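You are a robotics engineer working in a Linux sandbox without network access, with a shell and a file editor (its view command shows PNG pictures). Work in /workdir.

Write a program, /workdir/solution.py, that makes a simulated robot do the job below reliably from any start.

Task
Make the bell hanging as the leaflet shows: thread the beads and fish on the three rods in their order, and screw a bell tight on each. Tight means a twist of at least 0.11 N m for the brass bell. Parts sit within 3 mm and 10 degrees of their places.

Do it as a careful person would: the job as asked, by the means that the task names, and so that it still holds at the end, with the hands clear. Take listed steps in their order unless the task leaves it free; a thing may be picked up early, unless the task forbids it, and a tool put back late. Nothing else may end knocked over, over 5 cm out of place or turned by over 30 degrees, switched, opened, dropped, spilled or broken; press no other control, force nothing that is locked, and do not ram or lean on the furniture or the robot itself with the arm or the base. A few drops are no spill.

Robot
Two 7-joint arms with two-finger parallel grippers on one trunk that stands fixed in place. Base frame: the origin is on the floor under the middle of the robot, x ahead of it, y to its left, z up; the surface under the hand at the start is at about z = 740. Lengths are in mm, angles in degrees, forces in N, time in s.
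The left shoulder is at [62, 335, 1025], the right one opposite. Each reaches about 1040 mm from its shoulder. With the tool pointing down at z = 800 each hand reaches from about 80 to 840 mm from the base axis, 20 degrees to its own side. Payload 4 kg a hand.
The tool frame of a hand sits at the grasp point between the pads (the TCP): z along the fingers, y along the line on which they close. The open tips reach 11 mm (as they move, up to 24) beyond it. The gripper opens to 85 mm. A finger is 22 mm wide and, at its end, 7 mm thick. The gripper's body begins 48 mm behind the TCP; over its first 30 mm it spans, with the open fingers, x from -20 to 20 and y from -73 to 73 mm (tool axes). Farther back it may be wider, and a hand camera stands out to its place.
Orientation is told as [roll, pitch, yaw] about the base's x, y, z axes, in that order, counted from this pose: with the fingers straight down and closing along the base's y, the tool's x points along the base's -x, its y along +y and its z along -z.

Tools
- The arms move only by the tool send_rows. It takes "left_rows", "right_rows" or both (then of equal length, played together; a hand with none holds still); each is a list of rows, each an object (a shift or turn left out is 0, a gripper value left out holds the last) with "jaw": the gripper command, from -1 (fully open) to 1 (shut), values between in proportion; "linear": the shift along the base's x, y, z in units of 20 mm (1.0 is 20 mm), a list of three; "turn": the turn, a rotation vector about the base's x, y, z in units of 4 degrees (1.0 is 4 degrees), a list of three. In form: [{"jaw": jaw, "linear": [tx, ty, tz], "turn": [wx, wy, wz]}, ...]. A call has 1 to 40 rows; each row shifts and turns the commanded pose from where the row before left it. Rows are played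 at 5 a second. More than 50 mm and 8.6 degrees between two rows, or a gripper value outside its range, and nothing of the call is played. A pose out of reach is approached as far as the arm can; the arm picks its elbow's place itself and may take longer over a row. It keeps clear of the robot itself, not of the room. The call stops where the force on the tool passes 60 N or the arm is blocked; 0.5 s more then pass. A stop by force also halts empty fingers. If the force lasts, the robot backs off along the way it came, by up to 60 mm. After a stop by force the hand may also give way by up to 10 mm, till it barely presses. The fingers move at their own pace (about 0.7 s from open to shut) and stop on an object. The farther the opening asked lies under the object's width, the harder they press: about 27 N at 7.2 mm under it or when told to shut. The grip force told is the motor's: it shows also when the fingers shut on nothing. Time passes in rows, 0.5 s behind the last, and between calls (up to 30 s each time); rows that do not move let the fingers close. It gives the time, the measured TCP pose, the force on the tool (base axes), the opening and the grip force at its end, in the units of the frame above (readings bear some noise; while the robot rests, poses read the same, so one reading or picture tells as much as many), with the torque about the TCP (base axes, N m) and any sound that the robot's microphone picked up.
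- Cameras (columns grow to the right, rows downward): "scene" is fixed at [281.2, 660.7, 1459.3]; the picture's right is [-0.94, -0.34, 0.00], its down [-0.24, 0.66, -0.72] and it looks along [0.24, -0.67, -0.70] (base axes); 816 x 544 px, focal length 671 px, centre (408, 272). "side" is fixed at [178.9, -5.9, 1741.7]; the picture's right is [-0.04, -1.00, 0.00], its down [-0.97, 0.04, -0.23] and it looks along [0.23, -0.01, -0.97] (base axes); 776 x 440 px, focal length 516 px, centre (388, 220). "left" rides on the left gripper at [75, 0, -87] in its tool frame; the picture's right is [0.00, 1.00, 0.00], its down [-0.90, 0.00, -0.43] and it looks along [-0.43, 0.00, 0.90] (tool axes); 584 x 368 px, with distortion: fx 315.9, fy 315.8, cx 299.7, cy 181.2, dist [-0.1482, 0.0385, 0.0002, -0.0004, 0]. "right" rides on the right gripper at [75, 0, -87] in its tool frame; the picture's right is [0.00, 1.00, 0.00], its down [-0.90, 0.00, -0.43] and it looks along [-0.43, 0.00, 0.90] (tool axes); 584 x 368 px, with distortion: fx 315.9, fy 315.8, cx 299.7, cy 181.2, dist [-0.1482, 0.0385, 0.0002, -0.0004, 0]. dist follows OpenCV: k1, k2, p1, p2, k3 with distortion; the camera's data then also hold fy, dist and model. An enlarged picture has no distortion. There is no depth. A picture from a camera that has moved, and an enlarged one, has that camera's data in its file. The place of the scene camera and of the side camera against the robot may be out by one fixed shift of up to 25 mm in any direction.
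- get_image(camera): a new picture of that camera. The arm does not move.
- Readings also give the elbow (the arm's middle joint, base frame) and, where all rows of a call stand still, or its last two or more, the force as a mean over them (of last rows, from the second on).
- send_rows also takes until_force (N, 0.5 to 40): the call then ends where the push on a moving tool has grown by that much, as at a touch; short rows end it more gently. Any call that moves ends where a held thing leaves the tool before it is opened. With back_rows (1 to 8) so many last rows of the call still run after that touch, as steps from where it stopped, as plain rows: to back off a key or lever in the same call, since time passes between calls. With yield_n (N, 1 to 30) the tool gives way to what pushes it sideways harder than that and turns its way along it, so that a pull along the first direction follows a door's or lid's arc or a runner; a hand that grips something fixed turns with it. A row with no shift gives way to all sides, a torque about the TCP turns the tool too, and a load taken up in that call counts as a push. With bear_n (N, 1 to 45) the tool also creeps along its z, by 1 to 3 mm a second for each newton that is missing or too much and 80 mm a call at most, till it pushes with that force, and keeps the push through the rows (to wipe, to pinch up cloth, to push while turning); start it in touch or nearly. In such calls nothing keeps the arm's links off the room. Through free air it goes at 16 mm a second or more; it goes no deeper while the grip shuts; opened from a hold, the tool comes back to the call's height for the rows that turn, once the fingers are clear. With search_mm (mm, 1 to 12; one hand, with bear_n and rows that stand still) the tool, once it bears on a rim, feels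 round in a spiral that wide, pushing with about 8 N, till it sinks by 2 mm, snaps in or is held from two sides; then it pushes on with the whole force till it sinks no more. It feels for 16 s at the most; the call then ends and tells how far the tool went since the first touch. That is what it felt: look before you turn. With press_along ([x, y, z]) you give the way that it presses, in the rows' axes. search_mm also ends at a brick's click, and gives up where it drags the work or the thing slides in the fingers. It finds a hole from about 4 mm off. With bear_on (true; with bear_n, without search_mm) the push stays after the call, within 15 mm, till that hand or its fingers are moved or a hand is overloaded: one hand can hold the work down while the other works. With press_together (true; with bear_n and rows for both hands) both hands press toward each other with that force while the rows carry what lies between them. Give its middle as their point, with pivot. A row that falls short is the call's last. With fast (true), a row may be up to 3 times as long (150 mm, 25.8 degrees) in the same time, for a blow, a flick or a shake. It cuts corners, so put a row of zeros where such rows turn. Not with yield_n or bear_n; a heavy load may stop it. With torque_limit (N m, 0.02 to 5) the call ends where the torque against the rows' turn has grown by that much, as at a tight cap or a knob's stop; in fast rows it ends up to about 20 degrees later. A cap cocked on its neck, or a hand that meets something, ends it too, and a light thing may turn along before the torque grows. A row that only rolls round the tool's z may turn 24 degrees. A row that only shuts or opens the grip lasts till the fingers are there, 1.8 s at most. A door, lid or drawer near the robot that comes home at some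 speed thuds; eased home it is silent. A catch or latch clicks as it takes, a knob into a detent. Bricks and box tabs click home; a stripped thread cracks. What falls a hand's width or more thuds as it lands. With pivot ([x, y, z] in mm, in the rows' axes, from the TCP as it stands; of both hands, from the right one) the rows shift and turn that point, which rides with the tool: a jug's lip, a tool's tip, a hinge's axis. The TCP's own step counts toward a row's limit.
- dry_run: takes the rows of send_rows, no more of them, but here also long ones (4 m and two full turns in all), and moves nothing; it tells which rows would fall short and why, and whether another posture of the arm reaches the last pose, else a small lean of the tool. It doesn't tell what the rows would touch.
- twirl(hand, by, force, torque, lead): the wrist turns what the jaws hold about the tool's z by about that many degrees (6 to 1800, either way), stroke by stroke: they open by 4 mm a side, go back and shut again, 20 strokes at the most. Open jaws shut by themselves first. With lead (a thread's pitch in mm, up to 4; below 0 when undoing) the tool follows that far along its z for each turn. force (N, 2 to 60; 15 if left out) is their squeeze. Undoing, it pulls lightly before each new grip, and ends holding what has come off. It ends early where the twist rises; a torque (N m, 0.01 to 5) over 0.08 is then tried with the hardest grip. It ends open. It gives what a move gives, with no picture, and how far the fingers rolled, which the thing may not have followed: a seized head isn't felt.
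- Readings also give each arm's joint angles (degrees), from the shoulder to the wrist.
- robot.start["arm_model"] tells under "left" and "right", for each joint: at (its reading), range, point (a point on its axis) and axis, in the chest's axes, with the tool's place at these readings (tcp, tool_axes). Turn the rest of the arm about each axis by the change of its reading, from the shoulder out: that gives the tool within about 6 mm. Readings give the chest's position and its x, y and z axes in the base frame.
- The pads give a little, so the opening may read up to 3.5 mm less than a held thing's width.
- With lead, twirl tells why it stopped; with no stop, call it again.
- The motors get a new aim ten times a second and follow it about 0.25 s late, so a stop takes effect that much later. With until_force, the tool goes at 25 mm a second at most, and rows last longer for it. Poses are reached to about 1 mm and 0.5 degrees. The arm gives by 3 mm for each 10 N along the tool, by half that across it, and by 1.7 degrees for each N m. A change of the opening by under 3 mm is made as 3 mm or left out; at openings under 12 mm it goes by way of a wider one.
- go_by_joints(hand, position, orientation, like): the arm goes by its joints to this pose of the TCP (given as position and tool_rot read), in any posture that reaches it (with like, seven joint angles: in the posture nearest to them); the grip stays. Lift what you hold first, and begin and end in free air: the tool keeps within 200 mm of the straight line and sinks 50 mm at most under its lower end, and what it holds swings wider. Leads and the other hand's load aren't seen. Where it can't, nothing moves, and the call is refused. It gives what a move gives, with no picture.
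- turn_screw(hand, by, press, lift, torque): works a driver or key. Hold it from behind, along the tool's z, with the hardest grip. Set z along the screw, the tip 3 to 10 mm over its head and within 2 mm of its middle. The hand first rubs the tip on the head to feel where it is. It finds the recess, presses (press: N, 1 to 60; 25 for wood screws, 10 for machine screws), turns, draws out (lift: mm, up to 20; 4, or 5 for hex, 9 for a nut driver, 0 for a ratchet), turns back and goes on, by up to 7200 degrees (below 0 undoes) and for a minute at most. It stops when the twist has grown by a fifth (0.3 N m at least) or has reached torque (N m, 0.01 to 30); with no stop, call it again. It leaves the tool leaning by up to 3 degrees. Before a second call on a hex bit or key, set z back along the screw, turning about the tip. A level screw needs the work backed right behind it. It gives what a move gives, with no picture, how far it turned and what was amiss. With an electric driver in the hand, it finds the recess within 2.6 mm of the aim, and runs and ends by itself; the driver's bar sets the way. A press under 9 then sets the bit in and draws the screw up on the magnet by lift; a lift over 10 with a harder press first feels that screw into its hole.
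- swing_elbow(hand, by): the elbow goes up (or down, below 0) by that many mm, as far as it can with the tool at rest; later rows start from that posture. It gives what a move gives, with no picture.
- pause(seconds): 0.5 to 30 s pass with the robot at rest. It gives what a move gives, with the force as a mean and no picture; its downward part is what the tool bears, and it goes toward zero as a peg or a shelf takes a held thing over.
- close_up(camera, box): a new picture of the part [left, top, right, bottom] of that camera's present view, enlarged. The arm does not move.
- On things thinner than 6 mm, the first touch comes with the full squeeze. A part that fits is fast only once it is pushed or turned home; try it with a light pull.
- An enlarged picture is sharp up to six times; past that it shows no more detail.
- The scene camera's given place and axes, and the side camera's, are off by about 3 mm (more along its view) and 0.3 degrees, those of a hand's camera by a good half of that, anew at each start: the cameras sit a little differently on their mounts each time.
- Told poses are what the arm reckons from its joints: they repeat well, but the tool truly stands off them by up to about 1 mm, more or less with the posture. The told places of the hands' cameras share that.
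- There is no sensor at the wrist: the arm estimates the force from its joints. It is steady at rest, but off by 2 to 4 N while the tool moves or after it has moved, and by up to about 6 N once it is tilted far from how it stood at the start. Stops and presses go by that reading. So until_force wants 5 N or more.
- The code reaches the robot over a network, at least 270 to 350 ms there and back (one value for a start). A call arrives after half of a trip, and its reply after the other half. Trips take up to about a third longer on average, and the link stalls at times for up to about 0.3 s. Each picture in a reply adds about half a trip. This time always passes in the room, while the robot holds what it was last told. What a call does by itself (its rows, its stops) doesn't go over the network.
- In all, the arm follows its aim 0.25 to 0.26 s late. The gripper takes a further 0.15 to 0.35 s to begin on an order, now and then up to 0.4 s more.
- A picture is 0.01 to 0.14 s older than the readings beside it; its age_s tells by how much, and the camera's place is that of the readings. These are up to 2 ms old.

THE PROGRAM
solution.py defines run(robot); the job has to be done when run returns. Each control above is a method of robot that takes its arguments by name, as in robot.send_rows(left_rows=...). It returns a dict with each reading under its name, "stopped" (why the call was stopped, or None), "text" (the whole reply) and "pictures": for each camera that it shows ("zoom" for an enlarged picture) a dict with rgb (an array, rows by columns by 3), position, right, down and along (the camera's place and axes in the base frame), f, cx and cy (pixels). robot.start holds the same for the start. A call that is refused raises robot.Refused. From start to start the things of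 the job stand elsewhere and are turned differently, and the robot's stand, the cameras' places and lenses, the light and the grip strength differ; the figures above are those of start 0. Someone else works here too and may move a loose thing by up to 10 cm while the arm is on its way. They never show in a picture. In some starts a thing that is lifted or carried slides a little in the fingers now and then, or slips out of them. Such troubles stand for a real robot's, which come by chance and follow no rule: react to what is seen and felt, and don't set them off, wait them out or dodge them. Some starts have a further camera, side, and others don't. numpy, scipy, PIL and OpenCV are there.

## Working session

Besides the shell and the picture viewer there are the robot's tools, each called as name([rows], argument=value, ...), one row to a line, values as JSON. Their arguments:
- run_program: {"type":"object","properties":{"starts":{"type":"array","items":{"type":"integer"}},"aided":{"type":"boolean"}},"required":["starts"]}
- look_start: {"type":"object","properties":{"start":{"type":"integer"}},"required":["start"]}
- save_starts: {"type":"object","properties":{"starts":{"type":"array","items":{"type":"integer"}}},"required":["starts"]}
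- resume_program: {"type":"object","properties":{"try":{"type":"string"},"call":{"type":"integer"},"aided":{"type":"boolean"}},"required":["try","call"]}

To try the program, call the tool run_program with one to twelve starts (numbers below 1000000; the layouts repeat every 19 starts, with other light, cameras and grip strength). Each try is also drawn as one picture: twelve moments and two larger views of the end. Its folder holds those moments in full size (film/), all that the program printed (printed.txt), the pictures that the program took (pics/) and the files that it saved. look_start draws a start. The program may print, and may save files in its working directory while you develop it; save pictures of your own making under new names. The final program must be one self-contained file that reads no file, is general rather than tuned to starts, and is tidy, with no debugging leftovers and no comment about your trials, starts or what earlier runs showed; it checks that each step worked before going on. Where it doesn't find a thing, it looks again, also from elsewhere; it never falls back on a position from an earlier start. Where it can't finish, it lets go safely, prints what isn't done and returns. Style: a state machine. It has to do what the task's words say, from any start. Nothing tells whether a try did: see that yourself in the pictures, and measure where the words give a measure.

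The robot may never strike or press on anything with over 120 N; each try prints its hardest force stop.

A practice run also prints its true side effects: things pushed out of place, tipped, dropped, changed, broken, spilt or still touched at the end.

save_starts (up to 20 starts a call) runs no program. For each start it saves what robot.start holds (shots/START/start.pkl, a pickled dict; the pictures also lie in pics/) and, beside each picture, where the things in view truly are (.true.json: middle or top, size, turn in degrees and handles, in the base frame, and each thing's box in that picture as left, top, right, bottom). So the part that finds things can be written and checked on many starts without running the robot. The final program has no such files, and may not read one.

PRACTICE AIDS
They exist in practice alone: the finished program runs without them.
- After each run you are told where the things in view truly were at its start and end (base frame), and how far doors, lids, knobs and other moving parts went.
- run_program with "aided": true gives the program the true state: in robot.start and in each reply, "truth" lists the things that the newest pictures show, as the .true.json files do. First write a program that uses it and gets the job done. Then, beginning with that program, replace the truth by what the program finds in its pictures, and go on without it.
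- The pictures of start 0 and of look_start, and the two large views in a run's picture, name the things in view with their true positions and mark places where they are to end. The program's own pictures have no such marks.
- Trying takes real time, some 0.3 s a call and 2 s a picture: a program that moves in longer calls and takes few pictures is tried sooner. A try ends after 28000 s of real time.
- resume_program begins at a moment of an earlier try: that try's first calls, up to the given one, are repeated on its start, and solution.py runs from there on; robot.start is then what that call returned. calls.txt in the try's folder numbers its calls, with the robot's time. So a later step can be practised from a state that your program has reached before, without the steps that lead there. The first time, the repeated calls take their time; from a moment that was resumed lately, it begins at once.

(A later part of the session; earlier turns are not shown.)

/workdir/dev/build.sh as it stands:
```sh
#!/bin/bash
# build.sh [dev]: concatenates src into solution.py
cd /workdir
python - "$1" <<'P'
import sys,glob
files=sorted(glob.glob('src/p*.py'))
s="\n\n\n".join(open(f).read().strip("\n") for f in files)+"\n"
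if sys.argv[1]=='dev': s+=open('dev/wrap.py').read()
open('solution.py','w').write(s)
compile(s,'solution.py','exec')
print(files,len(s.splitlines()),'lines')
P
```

```bash
cd /workdir && cat src/p0_head.py src/p4_arm.py
```

```text
"""Threads the bell hanging as its leaflet shows and screws the three bells tight.

Lengths are in mm, angles in degrees, forces in N; places are in the base frame.
"""
from collections import Counter
from dataclasses import dataclass, field, replace
from enum import Enum, auto
from functools import lru_cache
from itertools import product

import cv2
import numpy as np
from scipy.spatial.transform import Rotation

X, Y, Z = np.eye(3)
TOOL_DOWN = np.diag([-1.0, 1.0, -1.0])

# Heights and sizes of the kit.
TABLE_Z, MAT_Z, STRIP_Z, HOLDER_Z, BAR_Z = 740.0, 748.0, 758.0, 769.0, 777.0
BAR_SIZE, HOLDER_SIZE, MAT_SIZE, LEAFLET_SIZE = (40.0, 250.0), (90.0, 150.0), (322.0, 671.0), (297.0, 420.0)
LEAFLET_Z, LEAFLET_LEAN, MAT_RIM = 746.5, 28.5, 3.5
DRAWING_SIZE, DRAWING_PLACE = (26.0, 165.0), np.array([45.0, -101.5, 0.0])     # of the bar on the leaflet
STRIPS = [((254.0, 56.0), (-105, -35, 35, 105), 20.0),      # size, places and height of the pegs
          ((194.0, 56.0), (-75, 0, 75), 8.0)]
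ROD_RADIUS, THREAD_PITCH = 2.5, 0.8
RODS = {"left": (90.0, 71.0), "middle": (0.0, 117.0), "right": (-90.0, 71.0)}  # place, length


# ---------------------------------------------------------------- geometry

def unit(v):
    return v / np.maximum(np.linalg.norm(v, axis=-1, keepdims=True), 1e-12)


def turn(axis, degrees=1.0):
    """The rotation matrix for the rotation vector axis * degrees."""
    return cv2.Rodrigues(np.radians(np.asarray(axis, float) * degrees))[0]


def turn_of(matrix):
    """The rotation vector of a rotation matrix, in degrees."""
    return Rotation.from_matrix(matrix).as_rotvec(degrees=True)


def angle(a, b):
    return float(np.degrees(np.arctan2(np.linalg.norm(np.cross(a, b)), a @ b)))


def wrap(degrees):
    return (degrees + 180.0) % 360.0 - 180.0


def swing(a, b):
    """The shortest rotation vector that takes direction a to direction b."""
    return unit(np.cross(a, b)) * angle(a, b)


def heading(v):
    return float(np.degrees(np.arctan2(v[1], v[0])))


def tool_turn(yaw, pitch=0.0):
    """Tool axes with the camera looking along yaw; pitch leans the fingers that way."""
    return turn(Z, yaw) @ turn(Y, -pitch) @ TOOL_DOWN


@dataclass
class Pose:
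    p: np.ndarray
    R: np.ndarray = field(default_factory=lambda: np.eye(3))

    def __matmul__(self, other):
        return Pose(self.p + self.R @ other.p, self.R @ other.R)

    def inverse(self):
        return Pose(-self.R.T @ self.p, self.R.T)

    def to_base(self, points):
        return np.asarray(points) @ self.R.T + self.p

    def to_local(self, points):
        return (np.asarray(points) - self.p) @ self.R

    def shifted(self, by):
        return Pose(self.p + by, self.R)

    def backed(self, by):
        """This tool pose drawn back along its fingers."""
        return self.shifted(-by * self.R[:, 2])

    def at_height(self, z):
        return Pose(np.array([self.p[0], self.p[1], z]), self.R)

    def lean_and_yaw(self):
        """A tool's axes, split into a lean from the vertical and a yaw."""
        lean = swing(-Z, self.R[:, 2])
        return lean, heading(-(turn(lean).T @ self.R)[:, 0])


def between(a, b, step, yaw_change=None):
    """Tool poses from a to b, at most step mm and 7 degrees apart."""
    (lean_a, yaw_a), (lean_b, yaw_b) = a.lean_and_yaw(), b.lean_and_yaw()
    if yaw_change is None:
        yaw_change = wrap(yaw_b - yaw_a)
    sweep = np.linalg.norm(lean_b - lean_a) + abs(yaw_change)
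    count = int(np.ceil(max(np.linalg.norm(b.p - a.p) / step, sweep / 7.0, 1e-6)))
    return [Pose(a.p + s * (b.p - a.p),
                 turn(lean_a + s * (lean_b - lean_a)) @ tool_turn(yaw_a + s * yaw_change))
            for s in np.arange(1, count + 1) / count]


# ---------------------------------------------------------------- the arms

class Blocked(Exception):
    """A move did not get where it was meant to."""


class OutOfReach(Blocked):
    """The arm has no way to a pose."""


class Dropped(Exception):
    """The part has left the fingers."""


class Kinematics:
    """The arm's joints, to tell beforehand which poses it reaches and in what posture."""

    EASY = np.array([0.0, 20.0, -25.0, 85.0, 10.0, 80.0, 0.0])
    PULL = np.array([0.3, 0.3, 1.0, 0.0, 0.3, 0.3, 0.0])
    SPARE = np.array([10.0, 10.0, 10.0, 1.0, 10.0, 5.0, 15.0])

    def __init__(self, start, side):
        model = start["arm_model"][side]
        chest = Pose(np.array(start["chest position"]), np.array(start["chest axes"]).T)
        self.at = np.array(model["at"])
        self.low, self.high = np.array(model["range"]).T
        self.points = chest.to_base(model["point"])
        self.axes = unit(np.array(model["axis"]) @ chest.R.T)
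        self.tool = chest @ Pose(np.array(model["tcp"]), np.array(model["tool_axes"]).T)
        self.shoulder = self.points[1]
        self.hand_length = np.linalg.norm(self.points[5] - self.tool.p)
        self.span = (np.linalg.norm(self.points[3] - self.points[1])
                     + np.linalg.norm(self.points[5] - self.points[3]))
        self.roll_per_yaw = float(np.sign(self.axes[6] @ Z))

    def forward(self, q):
        moved = Pose(np.zeros(3))
        points, axes = np.empty((7, 3)), np.empty((7, 3))
        for i in range(7):
            points[i], axes[i] = moved.to_base(self.points[i]), moved.R @ self.axes[i]
            R = turn(axes[i], q[i] - self.at[i])
            moved = Pose(points[i] - R @ points[i], R) @ moved
        return moved @ self.tool, points, axes

    def stretch(self, pose):
        """The distance from shoulder to wrist at this tool pose."""
        return np.linalg.norm(pose.backed(self.hand_length).p - self.shoulder)

    def within_reach(self, pose):
        """The pose, moved level toward or away from the shoulder if the arm could not take it up."""
        wrist = pose.backed(self.hand_length).p - self.shoulder
        stretch = np.clip(np.linalg.norm(wrist), 290.0, self.span - 4)
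        level = np.sqrt(max(stretch ** 2 - wrist[2] ** 2, 0.0)) * unit(wrist[:2])
        return pose.shifted(np.r_[level - wrist[:2], 0.0])

    def strain(self, pose):
        """How near its limits the arm is at this pose: 0 at ease, infinite where it does not reach."""
        stretch = self.stretch(pose)
        q = self.solve(pose) if stretch < self.span - 2 else None
        if q is None:
            return np.inf
        return (max(0.0, stretch - self.span + 30) / 15 + max(0.0, 350 - stretch) / 40
                + max(0.0, abs(q[6]) - 125) / 15 + max(0.0, abs(q[5]) - 100) / 10)

    def solve(self, pose):
        """Joint angles for this tool pose in an easy posture, or None."""
        wrist = pose.backed(self.hand_length).p
        if not 250 < self.stretch(pose) < self.span + 5 or wrist[0] < 150:
            return None
        q = self.EASY.copy()
        q[0] = np.sign(self.axes[0] @ Z) * heading(wrist - self.shoulder) - 15
        yaw_error = pose.lean_and_yaw()[1] - self.forward(q)[0].lean_and_yaw()[1]
        q[6] = self.roll_per_yaw * wrap(yaw_error)
        low, high = self.low + self.SPARE, self.high - self.SPARE
        for _ in range(40):
            tool, points, axes = self.forward(q)
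            error = np.r_[pose.p - tool.p, 4 * turn_of(pose.R @ tool.R.T)]
            J = np.r_[np.radians(np.cross(axes, tool.p - points)).T, 4 * axes.T]
            q[6] = wrap(q[6])
            inside = np.clip(q, low + 4, high - 4)
            cramped = (inside != q) & (np.arange(7) != 3)
            pull = 1e-3 * np.where(cramped, 30.0, self.PULL) + 1e-4
            aim = np.where(cramped, inside, np.where(self.PULL > 0, self.EASY, q))
            step = np.linalg.solve(J.T @ J + np.diag(pull), J.T @ error + pull * (aim - q))
            q += step * min(1.0, 25.0 / np.abs(step).max())
            q[3] = max(q[3], self.low[3])
            if np.abs(step).max() < 0.2:
                break
        fits = np.linalg.norm(error) < 2.5 and np.all((q > low) & (q < high))
        return q if fits else None


class Arm:
    """One arm with its gripper and camera."""

    def __init__(self, robot, side):
        self.robot, self.side, self.sign = robot, side, 1 if side == "left" else -1
        self.joints = Kinematics(robot.start, side)
        self.lens = robot.start["pictures"][side]
        self.take(robot.start, resync=True)
        axes = np.array([self.lens[name] for name in ("right", "down", "along")], float).T
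        self.mount = self.pose.inverse() @ Pose(np.array(self.lens["position"], float), axes)
        self.load = np.zeros((0, 3))

    def take(self, reply, resync=False):
        """Keeps the readings of a reply."""
        self.reply = reply
        R = Rotation.from_euler("xyz", self.reading("tool_rot"), degrees=True).as_matrix()
        self.pose = Pose(self.reading("position"), R @ TOOL_DOWN)
        self.q = self.reading("joint angles")
        self.gap = float(self.reading("finger_gap"))
        if resync or reply["stopped"]:
            self.aim = self.pose
        return reply["stopped"]

    def reading(self, name):
        return np.array(self.reply[f"{self.side}_{name}"], float)

    def rows(self, poses):
        return [{"linear": ((b.p - a.p) / 20).tolist(), "turn": (turn_of(b.R @ a.R.T) / 4).tolist()}
                for a, b in zip([self.aim] + poses, poses)]

    def send(self, rows, **options):
        stopped = self.take(self.robot.send_rows(**{f"{self.side}_rows": rows}, **options))
        if stopped and "left the tool" in stopped:
            raise Dropped
        return stopped

    def play(self, poses, **options):
        """Follows the poses; returns why the arm stopped early, or None."""
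        for first in range(0, len(poses), 40):
            batch = poses[first:first + 40]
            rows = self.rows(batch)
            self.aim = batch[-1]
            stopped = self.send(rows, **options)
            if not stopped and np.linalg.norm(self.pose.p - self.aim.p) > 4:
                stopped = self.send([{}] * 3)
            if not stopped and np.linalg.norm(self.pose.p - self.aim.p) > 6:
                self.aim, stopped = self.pose, "fell short"
            if stopped:
                return stopped
        return None

    def line(self, pose, step=25.0, **options):
        return self.play(between(self.aim, pose, step), **options)

    def settle(self, pose):
        """Goes to a nearby pose and takes out most of what the arm lands beside it."""
        stopped = self.line(pose)
        for _ in range(2):
            error = pose.p - self.pose.p
            if stopped or np.abs(error[:2]).max() < 0.4:
                break
            stopped = self.line(self.aim.shifted(0.6 * error))
        return stopped

    def set_gap(self, gap):
        return self.send([{"jaw": float(np.clip(1 - 2 * gap / 85.0, -1, 1))}])

    def twirl(self, degrees, torque):
        lead = float(np.copysign(THREAD_PITCH, degrees))
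        return self.take(self.robot.twirl(hand=self.side, by=degrees, lead=lead, torque=torque), resync=True)

    def points(self):
        """The hand as it stands, with what it holds, in the tool frame."""
        gap = 5 * round(self.gap / 5)
        return np.vstack([*hand_points(gap, gap), self.load])

    def route(self, goal, terrain):
        """Poses that lead to the goal: straight up, across just clear of the terrain, straight down."""
        q = self.joints.solve(goal)
        if q is None:
            raise OutOfReach("no posture there")
        short = wrap(goal.lean_and_yaw()[1] - self.aim.lean_and_yaw()[1])
        by_wrist = self.joints.roll_per_yaw * (q[6] - self.q[6])
        way = [self.aim] + between(self.aim, goal, 28, short + 360.0 * round((by_wrist - short) / 360.0))
        if terrain is not None:
            points, order = self.points(), np.arange(len(way))
            apart = np.abs(order[:, None] - order)
            for _ in range(2):
                way = [self.joints.within_reach(pose) for pose in way]
                need = np.array([pose.p[2] + 15 - terrain.clearance(pose.to_base(points), terrain.TRAVEL_MARGIN)
                                 for pose in way])
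                floor = (need - 25 * np.maximum(apart - 1, 0)).max(1)
                way = [pose.at_height(max(pose.p[2], z)) for pose, z in zip(way, floor)]
        way = [self.joints.within_reach(pose) for pose in way]
        poses = []
        for a, b in zip([self.aim] + way, way + [goal]):
            poses += between(a, b, 40) + [b] * (b is way[0] or b is way[-1] or b is goal)
        return poses

    def reaches(self, poses):
        """Whether the robot itself finds that it can follow the poses."""
        rows = self.rows(poses[::-1][::len(poses) // 40 + 1][::-1])
        return "fall short" not in self.robot.dry_run(**{f"{self.side}_rows": rows})["text"]

    def fly(self, goal, terrain):
        """Travels to the goal, by way of a fresh posture if the present one does not get there."""
        poses = self.route(goal, terrain)
        if not self.reaches(poses):
            self.go_home(terrain)
            poses = self.route(goal, terrain)
            if not self.reaches(poses):
                raise OutOfReach("no way there")
        stopped = self.play(poses)
        if not stopped and np.linalg.norm(self.pose.p - goal.p) > 2.5:
            self.aim = self.pose
            stopped = self.line(goal)
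        if stopped:
            raise Blocked(stopped)

    def go_home(self, terrain=None):
        """Takes up an easy posture, high over this arm's side of the table."""
        home = Pose(np.array([400.0, 280.0 * self.sign, 1100.0]), tool_turn(90 * self.sign))
        if terrain is not None:
            self.play(self.route(home, terrain))
        if self.pose.p[2] < 1000:
            self.line(self.joints.within_reach(self.pose.at_height(1050)), 40)
        angles = Rotation.from_matrix(home.R @ TOOL_DOWN).as_euler("xyz", degrees=True)
        try:
            self.take(self.robot.go_by_joints(hand=self.side, position=home.p.tolist(), orientation=angles.tolist(),
                                              like=self.joints.solve(home).tolist()), resync=True)
        except self.robot.Refused as refusal:
            raise Blocked(str(refusal))

    def park(self, terrain):
        self.fly(Pose(np.array([360.0, 480.0 * self.sign, 1080.0]), tool_turn(90 * self.sign)), terrain)

    def pose_to_see(self, point, distance, R, off_axis=(0.0, 0.0)):
        """The tool pose with axes R that has the point at that distance from the camera.

        off_axis is how far right and down of the picture's middle it is to show, in degrees.
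        """
        ray = unit(np.r_[np.tan(np.radians(off_axis)), 1.0])
        return Pose(point - R @ self.mount.to_base(distance * ray), R)

    def picture(self, point=None, radius=None):
        """An enlarged picture that shows a ball around the point, or else the whole view."""
        height, width = self.lens["rgb"].shape[:2]
        box = np.array([0.0, 0.0, width, height])
        if point is not None:
            seen = (self.pose @ self.mount).to_local(point)
            x = seen[:2] / seen[2]
            k1, k2 = self.lens["dist"][:2]
            middle = (x * (1 + k1 * (x @ x) + k2 * (x @ x) ** 2) * self.lens["f"]
                      + [self.lens["cx"], self.lens["cy"]])
            half = np.array([width / height, 1.0]) * np.clip(
                radius * self.lens["f"] / seen[2], height / 12, height / 2)
            middle = np.clip(middle, half, box[2:] - half)
            box = np.r_[middle - half, middle + half]
        picture = self.robot.close_up(camera=self.side, box=[int(round(b)) for b in box])["pictures"]["zoom"]
        return View(picture, self.pose, self.gap, self.mount)
```

```bash
cd /workdir && cat src/p5_plan.py src/p3b_bench.py
```

```text
# ---------------------------------------------------------------- choosing grips and places

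MOST_LEAN = 55.0            # of the tool from the vertical
MOST_SLANT = 30.0           # of the tool from a part's hole, for threading
BELL_SEAT = 3.0             # a bell stands this much higher before it is screwed on
RELAY_COST = 9.0            # of setting a part down and taking it anew
STRAIGHTEDGE = 41.0         # the opening at which the finger tips meet a fish's head and tail
ROOM_COST = {5: 0.0, 3: 0.7, 1: 3.0, 0: np.inf}


@dataclass
class Hold:
    """How a part sits in the hand."""
    shape: Shape
    held: Pose               # the part in the tool frame
    width: float
    opening: float

    def upright(self):
        """The same hold, with the end of the hole that faces the palm as the part's top where it has two."""
        if self.shape is BELL or self.held.R[2, 2] <= 0:
            return self
        return replace(self, held=Pose(self.held.p, self.held.R @ turn(X, 180)))

    def slant(self):
        return angle(self.held.R[:, 2], -Z)

    def tool_for(self, part_pose):
        return part_pose @ self.held.inverse()

    def hover(self, part_pose, tip):
        """The tool pose from which the camera sees the part and, just below and beside it, a rod's tip."""
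        tool = self.tool_for(part_pose.at_height(tip[2] + self.shape.half_height + 12))
        overhang = (self.shape.points @ self.held.R[0]).max()
        return tool.shifted(-(overhang + 13) * unit(tool.R[:, 0] * [1, 1, 0]))

    def threadable(self):
        """Whether it can go on a rod as it is held; a fish has to be held by its sides."""
        return self.slant() < MOST_SLANT + 1 and abs(self.width - self.shape.width) < 1

    def least_fall(self, attitude):
        """How far over the mat the part is, in this attitude, when the hand is just clear of it."""
        tool = self.tool_for(Pose(rest_height(self.shape, attitude) * Z, attitude))
        if angle(tool.R[:, 2], -Z) > MOST_LEAN:
            return np.inf
        fingers, body = (tool.to_base(points)[:, 2].min() for points in hand_points(self.opening, self.width))
        return max(0.5, 2.2 - fingers, 3.2 - body)

    def resting_attitude(self):
        """How the part can be set down from this hold, or None.

        If possible it stands, or leans so little that it rights itself; else it lies on its side.
        """
        excess = max(0.0, self.slant() - MOST_LEAN + 0.1)
        toward_upright = turn(unit(np.cross(-self.held.R[2], Z)), excess)
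        if excess < (5 if self.shape is BELL else 18) and self.least_fall(toward_upright) < 5:
            return toward_upright
        on_side = turn(swing(unit(self.held.R[2] * [self.shape is not FISH, 1, 0]), -Z))
        return on_side if self.least_fall(on_side) < 6 else None


@dataclass
class Grip:
    arm: Arm
    part: Part
    rod: str                 # None for a part that is only to be moved out of the way
    tool: Pose
    hold: Hold
    cost: float


@dataclass
class Pinch:
    """A line along which the pads can close on a part, in the part's frame."""
    closing: np.ndarray
    width: float
    middle: np.ndarray
    depths: tuple            # how far the tips may reach past the middle, the best first
    sides: tuple = (0, 3, -3, 6, -6)
    least_slant: float = 0.0


def pinches(shape):
    if shape is FISH:
        return [pinch for s in (1, -1) for pinch in (
            Pinch(s * Y, 14.0, 2 * X, (2, -1, -4, -7), (0, 4, -4, 9, -9)),
            Pinch(s * Z, 29.0, 0 * X, (5, 3, 1, -1.5, -3.5), (0, 5, -5, 11, -11, 16, -16)),
            Pinch(s * X, FISH_LENGTH, FISH_MIDDLE, (5, 3, 1, -1.5, -3.5), (0,), 65))]
    middle, depths = (9 * Z, (9, 6, 3)) if shape is BELL else (0 * Z, (5, 3.5, 2))
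    return ([Pinch(s * Z, 2 * shape.half_height, 0 * Z, (5, 3, 1)) for s in (1, -1)]
            + [Pinch(turn(Z, a) @ Y, shape.width, middle, depths) for a in range(0, 360, 15)])


def approaches(part):
    """The ways in which the hand can come at the part, cheapest first: cost, tool axes (part frame), pinch."""
    found = []
    for pinch in pinches(part.shape):
        closing = pinch.closing
        for slant in range(-180, 180, 10) if abs(part.pose.R[2] @ closing) < 0.5 else ():
            along = turn(closing, slant) @ (Y if closing[2] else -Z)
            lean, off_hole = angle(part.pose.R @ along, -Z), angle(along, -Z)
            if part.shape is not BELL:
                off_hole = min(off_hole, 180 - off_hole)
            if lean <= MOST_LEAN and off_hole >= pinch.least_slant:
                found.append((lean / 20 + off_hole / 14, np.c_[np.cross(closing, along), closing, along], pinch))
    return sorted(found, key=lambda approach: approach[0])


def holds(part, R, pinch):
    """The holds of one approach, cheapest first: cost, tool pose, hold.

    They differ by where the part comes to lie on the pads, and by the opening.
    """
    options = [(0.4 * (pinch.depths[0] - depth) + 0.25 * abs(side) + (11 - spare) / 3, depth, side, spare)
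               for depth in pinch.depths for side in pinch.sides for spare in (11, 7)]
    for cost, depth, side, spare in sorted(options):
        tool = Pose(pinch.middle + R @ [side, 0, depth - tip_reach(pinch.width)], R)
        yield cost, part.pose @ tool, Hold(part.shape, tool.inverse(), pinch.width, pinch.width + spare).upright()


class Planner:
    """Chooses how to take a part, and how to stand the hand to thread it or set it down."""

    def __init__(self, bench, arms):
        self.bench, self.arms = bench, arms

    @staticmethod
    def turning(arm, tool):
        """A small cost for turning the hand away from how it stands."""
        return np.linalg.norm(turn_of(tool.R @ arm.pose.R.T)) / 200

    def threading(self, arm, hold, rod, terrain):
        """Where the part is to be let go on the rod, and the cost; None if it can't be threaded so."""
        hold = replace(hold, held=Pose(hold.held.p * [1, 0, 1], hold.held.R))
        seat = self.bench.seat(rod, hold.shape).shifted((BELL_SEAT if hold.shape is BELL else 0.8) * Z)
        tip = self.bench.rod_tip(rod)
        slide = tip[2] - seat.p[2] + hold.shape.half_height
        best = (None, np.inf)
        turned = [seat @ Pose(np.zeros(3), turn(Z, yaw)) for yaw in range(0, 1 if hold.shape is FISH else 360, 20)]
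        for pose in sorted(turned, key=lambda pose: self.turning(arm, hold.tool_for(pose))):
            tool = hold.tool_for(pose)
            cost = self.turning(arm, tool)
            if cost < best[1] - 0.2:
                rise = next((rise for rise in np.arange(0, max(slide - 12, 1), 3.0)
                             if terrain.room(tool.shifted(rise * Z), hold.opening, hold.width) >= 3), np.inf)
                cost += rise / 30
            if cost < best[1] - 0.2:
                cost += arm.joints.strain(tool.shifted((slide + 8) * Z))
            if cost < best[1] - 0.2:
                cost += arm.joints.strain(hold.hover(pose, tip)) / 2
            if cost < best[1] - 0.2:
                best = (pose.shifted(rise * Z), cost)
        return best

    def setting_down(self, arm, kind, hold, rod, terrain):
        """A pose for the part on a free spot of the mat, from where it can be taken on toward the rod, or None."""
        attitude = hold.resting_attitude()
        if attitude is None:
            return None
        fall, options = hold.least_fall(attitude), []
        for rank, spot in enumerate(terrain.free_spots(np.array([420.0, 0.0, MAT_Z]), 8)):
            for yaw in range(0, 360, 30):
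                pose = Pose(spot + (rest_height(hold.shape, attitude) + fall) * Z, turn(Z, yaw) @ attitude)
                tool = hold.tool_for(pose)
                cost = 0.5 * rank + self.turning(arm, tool) + ROOM_COST[terrain.room(tool, hold.opening, hold.width)]
                if np.isfinite(cost):
                    options.append((cost + max(arm.joints.strain(tool), arm.joints.strain(tool.shifted(60 * Z))), pose))
        poses = [pose for cost, pose in sorted(options, key=lambda option: option[0]) if np.isfinite(cost)]
        for pose in poses[:24:3] if rod else ():
            onward = self.grip(Part(kind, pose.shifted(-fall * Z)), rod, arm, [])
            if onward and onward.cost < (RELAY_COST if attitude[2, 2] > 0.5 else 2 * RELAY_COST + 3):
                return pose
        return poses[0] if poses else None

    def twirling(self, bell, busy_arm):
        """The arm and the tool pose for turning a bell: upright, or leaning the least that brings it in reach."""
        for lean, arm in product(np.arange(0, 6, 0.5), sorted(self.arms, key=lambda arm: arm is not busy_arm)):
            outward = unit((bell.pose.p - arm.joints.shoulder) * [1, 1, 0])
            R = turn(np.cross(outward, Z), lean) @ tool_turn(90 * arm.sign)
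            tool = Pose(bell.pose.p + 9 * Z, R).backed(6)
            if np.isfinite(arm.joints.strain(tool.backed(25))):
                return arm, tool
        raise OutOfReach("no arm gets over the bell")

    def straightening(self, rod, pose, busy_arm):
        """The arm, and its tool poses before and at the touch, that lay both finger tips on a fish's side.

        The fish, on this rod, is to end at that pose.
        """
        terrain, options = Terrain(self.bench, self.bench.stacks[rod]), []
        for lean, side, camera in product((55, 45), (1, -1), (1, -1)):
            R = tool_turn(90 * side * camera, camera * lean)
            edge = R @ [-11 * camera, 0, tip_reach(STRAIGHTEDGE)]
            tools = [pose @ Pose(FISH_MIDDLE - side * (FISH.width / 2 + away) * Y - edge, R) for away in (30, 0)]
            room = min(terrain.room(tool, STRAIGHTEDGE, STRAIGHTEDGE) for tool in tools)
            for arm in self.arms if room else ():
                cost = ROOM_COST[room] + max(map(arm.joints.strain, tools)) + (55 - lean) / 10 + (arm is not busy_arm)
                options.append((cost, arm, tools))
        cost, arm, tools = min(options, key=lambda option: option[0], default=(np.inf, None, None))
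        if np.isinf(cost):
            raise OutOfReach("no hand gets at the fish")
        return arm, *tools

    def grip(self, part, rod, busy_arm, shunned):
        """The cheapest grip that brings the part toward the rod (or to a free spot, with no rod), or None.

        Grips that are turned like one of the shunned (arm, tool pose) pairs nearby are left out.
        """
        terrain, best, least, onward = Terrain(self.bench, [part]), None, np.inf, {}

        def strain(arm, tool):
            if any(other is arm and np.linalg.norm(pose.p - tool.p) < 60
                   and np.linalg.norm(turn_of(pose.R @ tool.R.T)) < 35 for other, pose in shunned):
                return np.inf
            return max(arm.joints.strain(tool), arm.joints.strain(tool.backed(60)))

        def onward_cost(arm, hold):
            axes = hold.held.R if hold.shape is FISH else hold.held.R[:, 2]
            key = (arm, hold.opening, *np.round(np.r_[hold.held.p, axes.ravel()], 1))
            if key not in onward:
                direct = self.threading(arm, hold, rod, terrain)[1] if rod and hold.threadable() else np.inf
                attitude = hold.resting_attitude()
                by_way_of_mat = np.inf if attitude is None else RELAY_COST * (1 if attitude[2, 2] > 0.5 else 2)
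                onward[key] = min(direct, by_way_of_mat)
            return onward[key]

        for approach_cost, R, pinch in approaches(part):
            strains = {}
            for hold_cost, tool, hold in holds(part, R, pinch):
                if approach_cost + hold_cost + (0 if rod and hold.threadable() else RELAY_COST) > least:
                    break
                room = min(terrain.room(tool.backed(back), hold.opening, hold.width) for back in (0, 15, 35))
                for arm in self.arms if room else ():
                    cost = (approach_cost + hold_cost + ROOM_COST[room] + self.turning(arm, tool)
                            + (arm is not busy_arm) + max(0.0, -arm.sign * tool.p[1] - 100) / 60)
                    if cost < least and arm not in strains:
                        strains[arm] = strain(arm, tool)
                    if cost < least and cost + strains[arm] < least:
                        cost += strains[arm] + onward_cost(arm, hold)
                        if cost < least:
                            best, least = Grip(arm, part, rod, tool, hold, cost), cost
        return best


# ---------------------------------------------------------------- what is known of the table

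def levelled(pose, z):
    return Pose(pose.p, turn(Z, heading(pose.R[:, 0]))).at_height(z)


def find_bar(view):
    """The bar's pose from a view of the whole table, or None."""
    plan = Plan((150, -600), (1000, 600), 3.0)
    red = plan.mosaic([view], [colour_maps(view)["red"]], BAR_Z)
    pose, score = plan.best_place(red, rectangle(BAR_SIZE), rectangle(BAR_SIZE, 15), BAR_Z, range(-88, 90, 4))
    pose, found = fit([BAR, *ROD_SHAPES.values()], pose, [view], (10, 10, *FLAT, 4), reach=8, spacing=3)
    return levelled(pose, BAR_Z) if score > 0.5 and found.share() > 0.35 else None


class Bench:
    """The bar, what stands round it, the loose parts, and the parts on the rods."""

    def __init__(self, bar):
        self.bar, self.holder = bar, bar.at_height(HOLDER_Z)
        self.mat, self.leaflet, self.strips = None, None, []
        self.loose, self.stacks = [], {rod: [] for rod in RODS}
        self.plan = Plan(bar.p - [450, 650, 0], bar.p + [450, 650, 0], 1.0)

    def find_fixtures(self, views):
        """Finds the mat, the peg strips and the leaflet, which the last view faces; tells whether all showed."""
        self.holder = self.bar.at_height(HOLDER_Z)
        beside_bar = self.bar.at_height(MAT_Z).to_base(rectangle((220, 420)))
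        maps = [colour_maps(view, beside_bar) for view in views]
        plan = Plan(self.bar.p - [400, 520, 0], self.bar.p + [400, 520, 0], 3.0)
        yaw, scores = heading(self.bar.R[:, 0]), []

        def mosaic(colour, z):
            return plan.mosaic(views, [m[colour] for m in maps], z)

        def find_plate(likeness, size, z, yaws):
            pose, score = plan.best_place(likeness, rectangle(size), rectangle(size, 15), z, yaws)
            scores.append(score)
            pose = fit([plate(size)], pose, views, (5, 5, *FLAT, 3), reach=6, spacing=4)[0]
            return levelled(pose, z)

        self.mat = find_plate(mosaic("dark", MAT_Z), MAT_SIZE, MAT_Z, yaw + np.arange(-10, 11, 2))
        wood = mosaic("wood", STRIP_Z)
        wood[~plan.footprint(self.mat.to_base(rectangle(MAT_SIZE, -6)))] = -1
        self.strips = []
        for size, _, _ in STRIPS:
            self.strips.append(find_plate(wood, size, STRIP_Z, range(-88, 90, 4)))
            wood[plan.footprint(self.strips[-1].to_base(rectangle(size, 10)))] = -1
        lean = turn(Y, LEAFLET_LEAN - 90)
        z = LEAFLET_Z + (lean @ DRAWING_PLACE)[2]
        ink = plan.mosaic(views[-1:], [np.max([maps[-1][paint] for paint in PAINT_HUES], axis=0)], z)
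        ink[self.mat.to_local(plan.places(z))[..., 0] < MAT_SIZE[0] / 2 + 20] = 0
        drawing, _ = plan.best_place(ink, rectangle(DRAWING_SIZE), rectangle(DRAWING_SIZE, 15), z,
                                     yaw + np.arange(-30, 31, 2))
        sheet = fit([plate(DRAWING_SIZE)], Pose(drawing.p, drawing.R @ lean), views, (8, 8, *FLAT, 3),
                    drawing.R, reach=6, spacing=4)[0] @ Pose(-DRAWING_PLACE)
        self.leaflet, found = fit([LEAFLET], sheet, views, (5, 5, 2, 0.01, 3, 2), drawing.R, reach=6, spacing=5)
        return min(*scores, found.share()) > 0.35

    def level_at(self, point):
        """The height of what lies under a loose part at this place."""
        floors = [(pose, size, STRIP_Z) for pose, (size, _, _) in zip(self.strips, STRIPS)]
        floors += [(self.holder, HOLDER_SIZE, HOLDER_Z), (self.mat, np.add(MAT_SIZE, 2 * MAT_RIM), MAT_Z)]
        for pose, size, z in floors:
            if np.all(np.abs(pose.to_local(point)[:2]) < np.array(size) / 2 + 1):
                return z
        return TABLE_Z

    def rod_tip(self, rod):
        y, length = RODS[rod]
        return self.bar.to_base([0, y, length])

    def seat(self, rod, shape, place=None):
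        """Where a part belongs at this place on the rod (else on top), with a fish's head to the left."""
        height = sum(2 * part.shape.half_height for part in self.stacks[rod][:place]) + shape.half_height
        return self.bar @ Pose(np.array([0, RODS[rod][0], height]), turn(Z, -90))

    def threaded(self):
        return [part for stack in self.stacks.values() for part in stack]

    def skews(self):
        """For each fish on the rods, the topmost first: its rod, its place there, and how far it is turned."""
        return [(rod, place, wrap(heading(part.pose.R[:, 0]) - heading(self.bar.R[:, 0]) + 90))
                for rod, stack in self.stacks.items() for place, part in reversed(list(enumerate(stack)))
                if part.shape is FISH]

    def move_bar(self, bar):
        for part in self.threaded():
            part.pose = bar @ self.bar.inverse() @ part.pose
        self.bar = bar

    def bare_rod(self, rod):
        """What stands out of the rod over its parts."""
        filled = sum(2 * part.shape.half_height for part in self.stacks[rod])
        return rod_shape(*RODS[rod], min(filled, RODS[rod][1] - 2))

    def sight_bar(self, view, rods):
        """Where the bar is by this view of it and of these rods with their parts; it may have been nudged."""
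        def fitted(x, y, yaw):
            start = self.bar @ Pose(np.array([x, y, 0.0]), turn(Z, yaw))
            return fit([BAR, *work], start, [view], (3, 3, 0.5, 0.2, 0.2, 1.5), reach=4)

        work, onto_bar = [], self.bar.inverse()
        for rod in rods:
            pieces = [(onto_bar @ part.pose).to_base(piece) for part in self.stacks[rod] for piece in part.shape.pieces]
            work.append(Shape("work", self.bare_rod(rod).pieces + pieces))
        tries = [fitted(0, 0, 0)]
        if match(work, tries[0][0], [view], 0.6).share() < 0.35:
            tries += [fitted(*offset) for offset in product((-7, 0, 7), (-14, -7, 0, 7, 14), (-4, 0, 4))]
        return max(tries, key=lambda attempt: attempt[1].merit())[0]

    def sight_tip(self, rod, view):
        """Where the rod's tip is by this close view, or None if it isn't near its place. The bar follows it."""
        bar, found = fit([self.bare_rod(rod)], self.sight_bar(view, [rod]), [view], (0.7, 0.7, 0.3, 0.1, 0.1, 0.1),
                         reach=1.5, spacing=0.5)
        if found.share() < 0.5:
            return None
        self.move_bar(levelled(bar, BAR_Z))
        return bar.to_base([0, *RODS[rod]])

    def sight_part(self, rod, place, view):
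        """Measures how far a part on a rod is turned and how high it stands; tells whether it is there."""
        part = self.stacks[rod][place]
        seat = self.seat(rod, part.shape, place)
        seen = part.fitted([view], (0.7, 0.7, 2, 1, 1, 15))
        if part.shape is FISH and seen.share < 0.6:
            turned = (Part(part.kind, seat @ Pose(0 * Z, turn(Z, yaw))) for yaw in range(0, 360, 12))
            seen = max(seen, *(other.fitted([view], (0.7, 0.7, 1, 1, 1, 15)) for other in turned),
                       key=lambda other: other.merit)
        if seen.share < 0.35 or seen.cover(view, self.colours(view)) < 0.33:
            return False
        height = seen.pose.p[2] if part.shape is BELL else seat.p[2]
        part.pose = levelled(Pose(seat.p, seen.pose.R), height)
        return True

    def solids(self, without):
        """All that stands on the table, but for the leaflet and the given parts, as convex sets of points."""
        yield self.bar.to_base(block(np.add(BAR_SIZE, (0, 32)), 20))
        yield self.holder.to_base(rectangle(HOLDER_SIZE))
        yield from (self.bar.to_base(rod.points) for rod in ROD_SHAPES.values())
        if self.mat:
            yield self.mat.to_base(rectangle(MAT_SIZE, MAT_RIM))
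        for pose, (size, pegs, height) in zip(self.strips, STRIPS):
            yield pose.to_base(rectangle(size))
            yield from (pose.to_base(ring(2.2, height, 8) + x * X) for x in pegs)
        for part in self.loose + self.threaded():
            if part not in without:
                yield from map(part.pose.to_base, part.shape.pieces)

    def colours(self, view):
        return colour_maps(view, self.mat.to_base(rectangle(MAT_SIZE)))

    def hide_work(self, view):
        """Hides what could pass for a loose part: the work itself and the leaflet's drawings."""
        view.hide(self.bar.to_base(block(np.add(BAR_SIZE, (0, 32)), 20, 2)))
        view.hide(self.leaflet.to_base(LEAFLET.points), 2)
        for rod in ROD_SHAPES.values():
            view.hide(self.bar.to_base(rod.points), 2)
        for part in self.threaded():
            view.hide(part.points(), 3)

    def update(self, views):
        """Brings the loose parts in line with new views."""
        holder, sightings, covers = self.holder.to_base(block(HOLDER_SIZE, 21, 2)), [], {}
        for view in views:
            self.hide_work(view)
            maps = self.colours(view)
            view.paint(maps["white"], holder, 0.0)
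            sightings += [(readings, view) for readings in spot(view, maps, self.level_at)]
            for part in self.loose:
                if part.seen(view) > 0.6:
                    covers[part] = max(covers.get(part, 0.0), part.cover(view, maps))
        self.loose = [part for part in self.loose if covers.get(part, 1.0) > 0.25]
        sightings.sort(key=lambda sighting: -sighting[0][0].merit)
        while sightings:
            first = sightings[0][0][0]
            eyes = {part: view.camera.p for readings, view in sightings if first.overlaps(readings[0])
                    for part in readings}
            sightings = [sighting for sighting in sightings if not first.overlaps(sighting[0][0])]
            showing = [view for view in views if first.seen(view) > 0.6]
            part = measure(distinct(eyes, 4), eyes, showing)
            known = [old for old in self.loose if part.overlaps(old)]
            if len(showing) == 1 and any(old.views > 1 and old.fitted(showing, STILL).merit > 0.8 * part.merit
                                         for old in known):
                continue
            near_mat = np.all(np.abs(self.mat.to_local(part.pose.p)[:2]) < np.array(MAT_SIZE) / 2 + 190)
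            if near_mat and part.share > 0.38:
                part.failures = max((old.failures for old in known), default=0)
                self.loose = [old for old in self.loose if old not in known] + [part]


class Terrain:
    """How high things stand over each place of the table, widened by several margins."""

    FINGER_MARGINS, TRAVEL_MARGIN = (5, 3, 1), 15
    TRAVEL_FLOOR = MAT_Z + 36       # a loose part may have been moved to anywhere

    def __init__(self, bench, without=()):
        self.plan = bench.plan
        heights = np.full(self.plan.size, TABLE_Z, np.float32)
        for points in bench.solids(without):
            np.maximum(heights, points[:, 2].max(), out=heights, where=self.plan.footprint(points))
        if bench.leaflet:
            sheet = bench.leaflet.shifted(3 * bench.leaflet.R[:, 2])
            under = self.plan.footprint(sheet.to_base(rectangle(LEAFLET_SIZE, 6) + LEAFLET_SIZE[0] / 2 * X))
            rise = (sheet.p - self.plan.places(0.0)[under]) @ sheet.R[:, 2] / sheet.R[2, 2]
            heights[under] = np.maximum(heights[under], rise)
        self.bare = heights
        self.heights = {m: cv2.dilate(heights, cv2.getStructuringElement(cv2.MORPH_ELLIPSE, (2 * m + 1,) * 2))
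                        for m in self.FINGER_MARGINS}
        self.heights[self.TRAVEL_MARGIN] = cv2.dilate(np.maximum(heights, self.TRAVEL_FLOOR),
                                                      np.ones((2 * self.TRAVEL_MARGIN + 1,) * 2))

    def clearance(self, points, margin):
        """How far the points could sink before they touch."""
        return float((points[:, 2] - self.heights[margin][self.plan.index(points)]).min())

    def room(self, tool, opening, width):
        """The margin that the fingers keep beside things at this pose; 0 where the hand does not fit."""
        fingers, body = map(tool.to_base, hand_points(opening, width))
        margin = next((m for m in self.FINGER_MARGINS if self.clearance(fingers, m) >= 2), 0)
        return margin if margin and self.clearance(body, 3) >= 3 else 0

    def raised_clear(self, tool, points):
        """The tool pose, raised if its points (tool frame) would come close to anything."""
        return tool.shifted(max(0.0, 8 - self.clearance(tool.to_base(points), 5)) * Z)

    def free_spots(self, near, count):
        """Bare places on the mat: the roomy ones near that point first."""
        room = cv2.distanceTransform((np.abs(self.bare - MAT_Z) < 1).astype(np.uint8), cv2.DIST_L2, 3)
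        places = self.plan.places(MAT_Z)
        worth = np.where(room > 24, np.minimum(room, 70) - 0.1 * np.linalg.norm(places - near, axis=2), -np.inf)
        spots = []
        while len(spots) < count and np.isfinite(worth.max()):
            row, column = np.unravel_index(worth.argmax(), worth.shape)
            spots.append(places[row, column])
            worth[max(row - 40, 0):row + 40, max(column - 40, 0):column + 40] = -np.inf
        return spots
```

```bash
cd /workdir && dev/build.sh dev && cat dev/hook_skew.py && cat dev/step.sh && ls runs | tail -30
```

```text
['src/p0_head.py', 'src/p1_shapes.py', 'src/p2_vision.py', 'src/p3_find.py', 'src/p3b_bench.py', 'src/p4_arm.py', 'src/p5_plan.py', 'src/p6_job.py'] 2114 lines

# ---- test hook: knocks fish askew, free and under a bell
def truth_now(tag):
    r = CTX["job"].arm.reply
    T = [(t["name"][:3], int(t["yaw"] + 90), t["tilt"] % 180) for t in r.get("truth", []) if t["name"].split()[-1] in ("fish", "bar") and t["centre"][2] > 790]
    log("    TRUTH", tag, T)
def knock(s, rod, place, d):
    CTX["state"] = "hook"
    try:
        arm, before, touching = s.planner.straightening(rod, s.bench.seat(rod, FISH, place) @ Pose(0 * Z, turn(Z, d)), s.arm)
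        s.use(arm).set_gap(STRAIGHTEDGE); arm.fly(before, s.terrain()); F = arm.reading("ft_force")
        st = arm.line(touching.shifted(-1.5 * unit(touching.p - before.p)), 2, until_force=6); log("    hook", rod, place, d, arm.side, bool(st), arm.pose.p - touching.p, arm.reading("ft_force") - F)
        arm.line(before, 8); truth_now("hook")
    except Blocked as e: log("    hook failed", e)
_check = Job.check
def _check2(s):
    r = _check(s); step = 14 - len(s.todo); sg = 1 if int(s.bench.bar.p[0] / 50 + .5) % 2 else -1
    if r is State.SEARCH or CTX.get(("done", step)): return r
    CTX["done", step] = True
    if step == 4: knock(s, "middle", 1, 18 * sg); return State.INSPECT
    if step == 5: knock(s, "right", 1, -22 * sg); return State.INSPECT
    if step == 11: knock(s, "left", 1, -17 * sg)
    if step == 13: knock(s, "middle", 3 if sg > 0 else 1, 17)
    return r
Job.check = _check2
_st = Job.straighten
def _st2(s):
    log("    askew", s.askew()); r = _st(s); truth_now("straightened"); return r
Job.straighten = _st2
_tw = Arm.twirl
def _tw2(s, *a):
    r = _tw(s, *a)
    if r or a[0] < 0: truth_now("twirl")
    return r
Arm.twirl = _tw2
#!/bin/bash
# step.sh run step : log lines of one step (0-based)
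awk -v n=$2 '/^NEXT/{c++} c==n' runs/$1/log.txt | grep -v -E "settle|^(LOOK|GRASP|AIM|THREAD|NEXT|CHECK) " | cut -c1-${3:-190}
011_start206
011_start226
011_start246
011_start40
011_start61
011_start81
012_start0
013_start39
013_start41
013_start43
013_start48
013_start50
013_start54
014_start54
015_start54
016_start54
018_start48
018_start54
018_start58
018_start59
018_start61
018_start65
019_start63
019_start64
019_start66
019_start68
019_start70
019_start71
019_start77
019_start78
```

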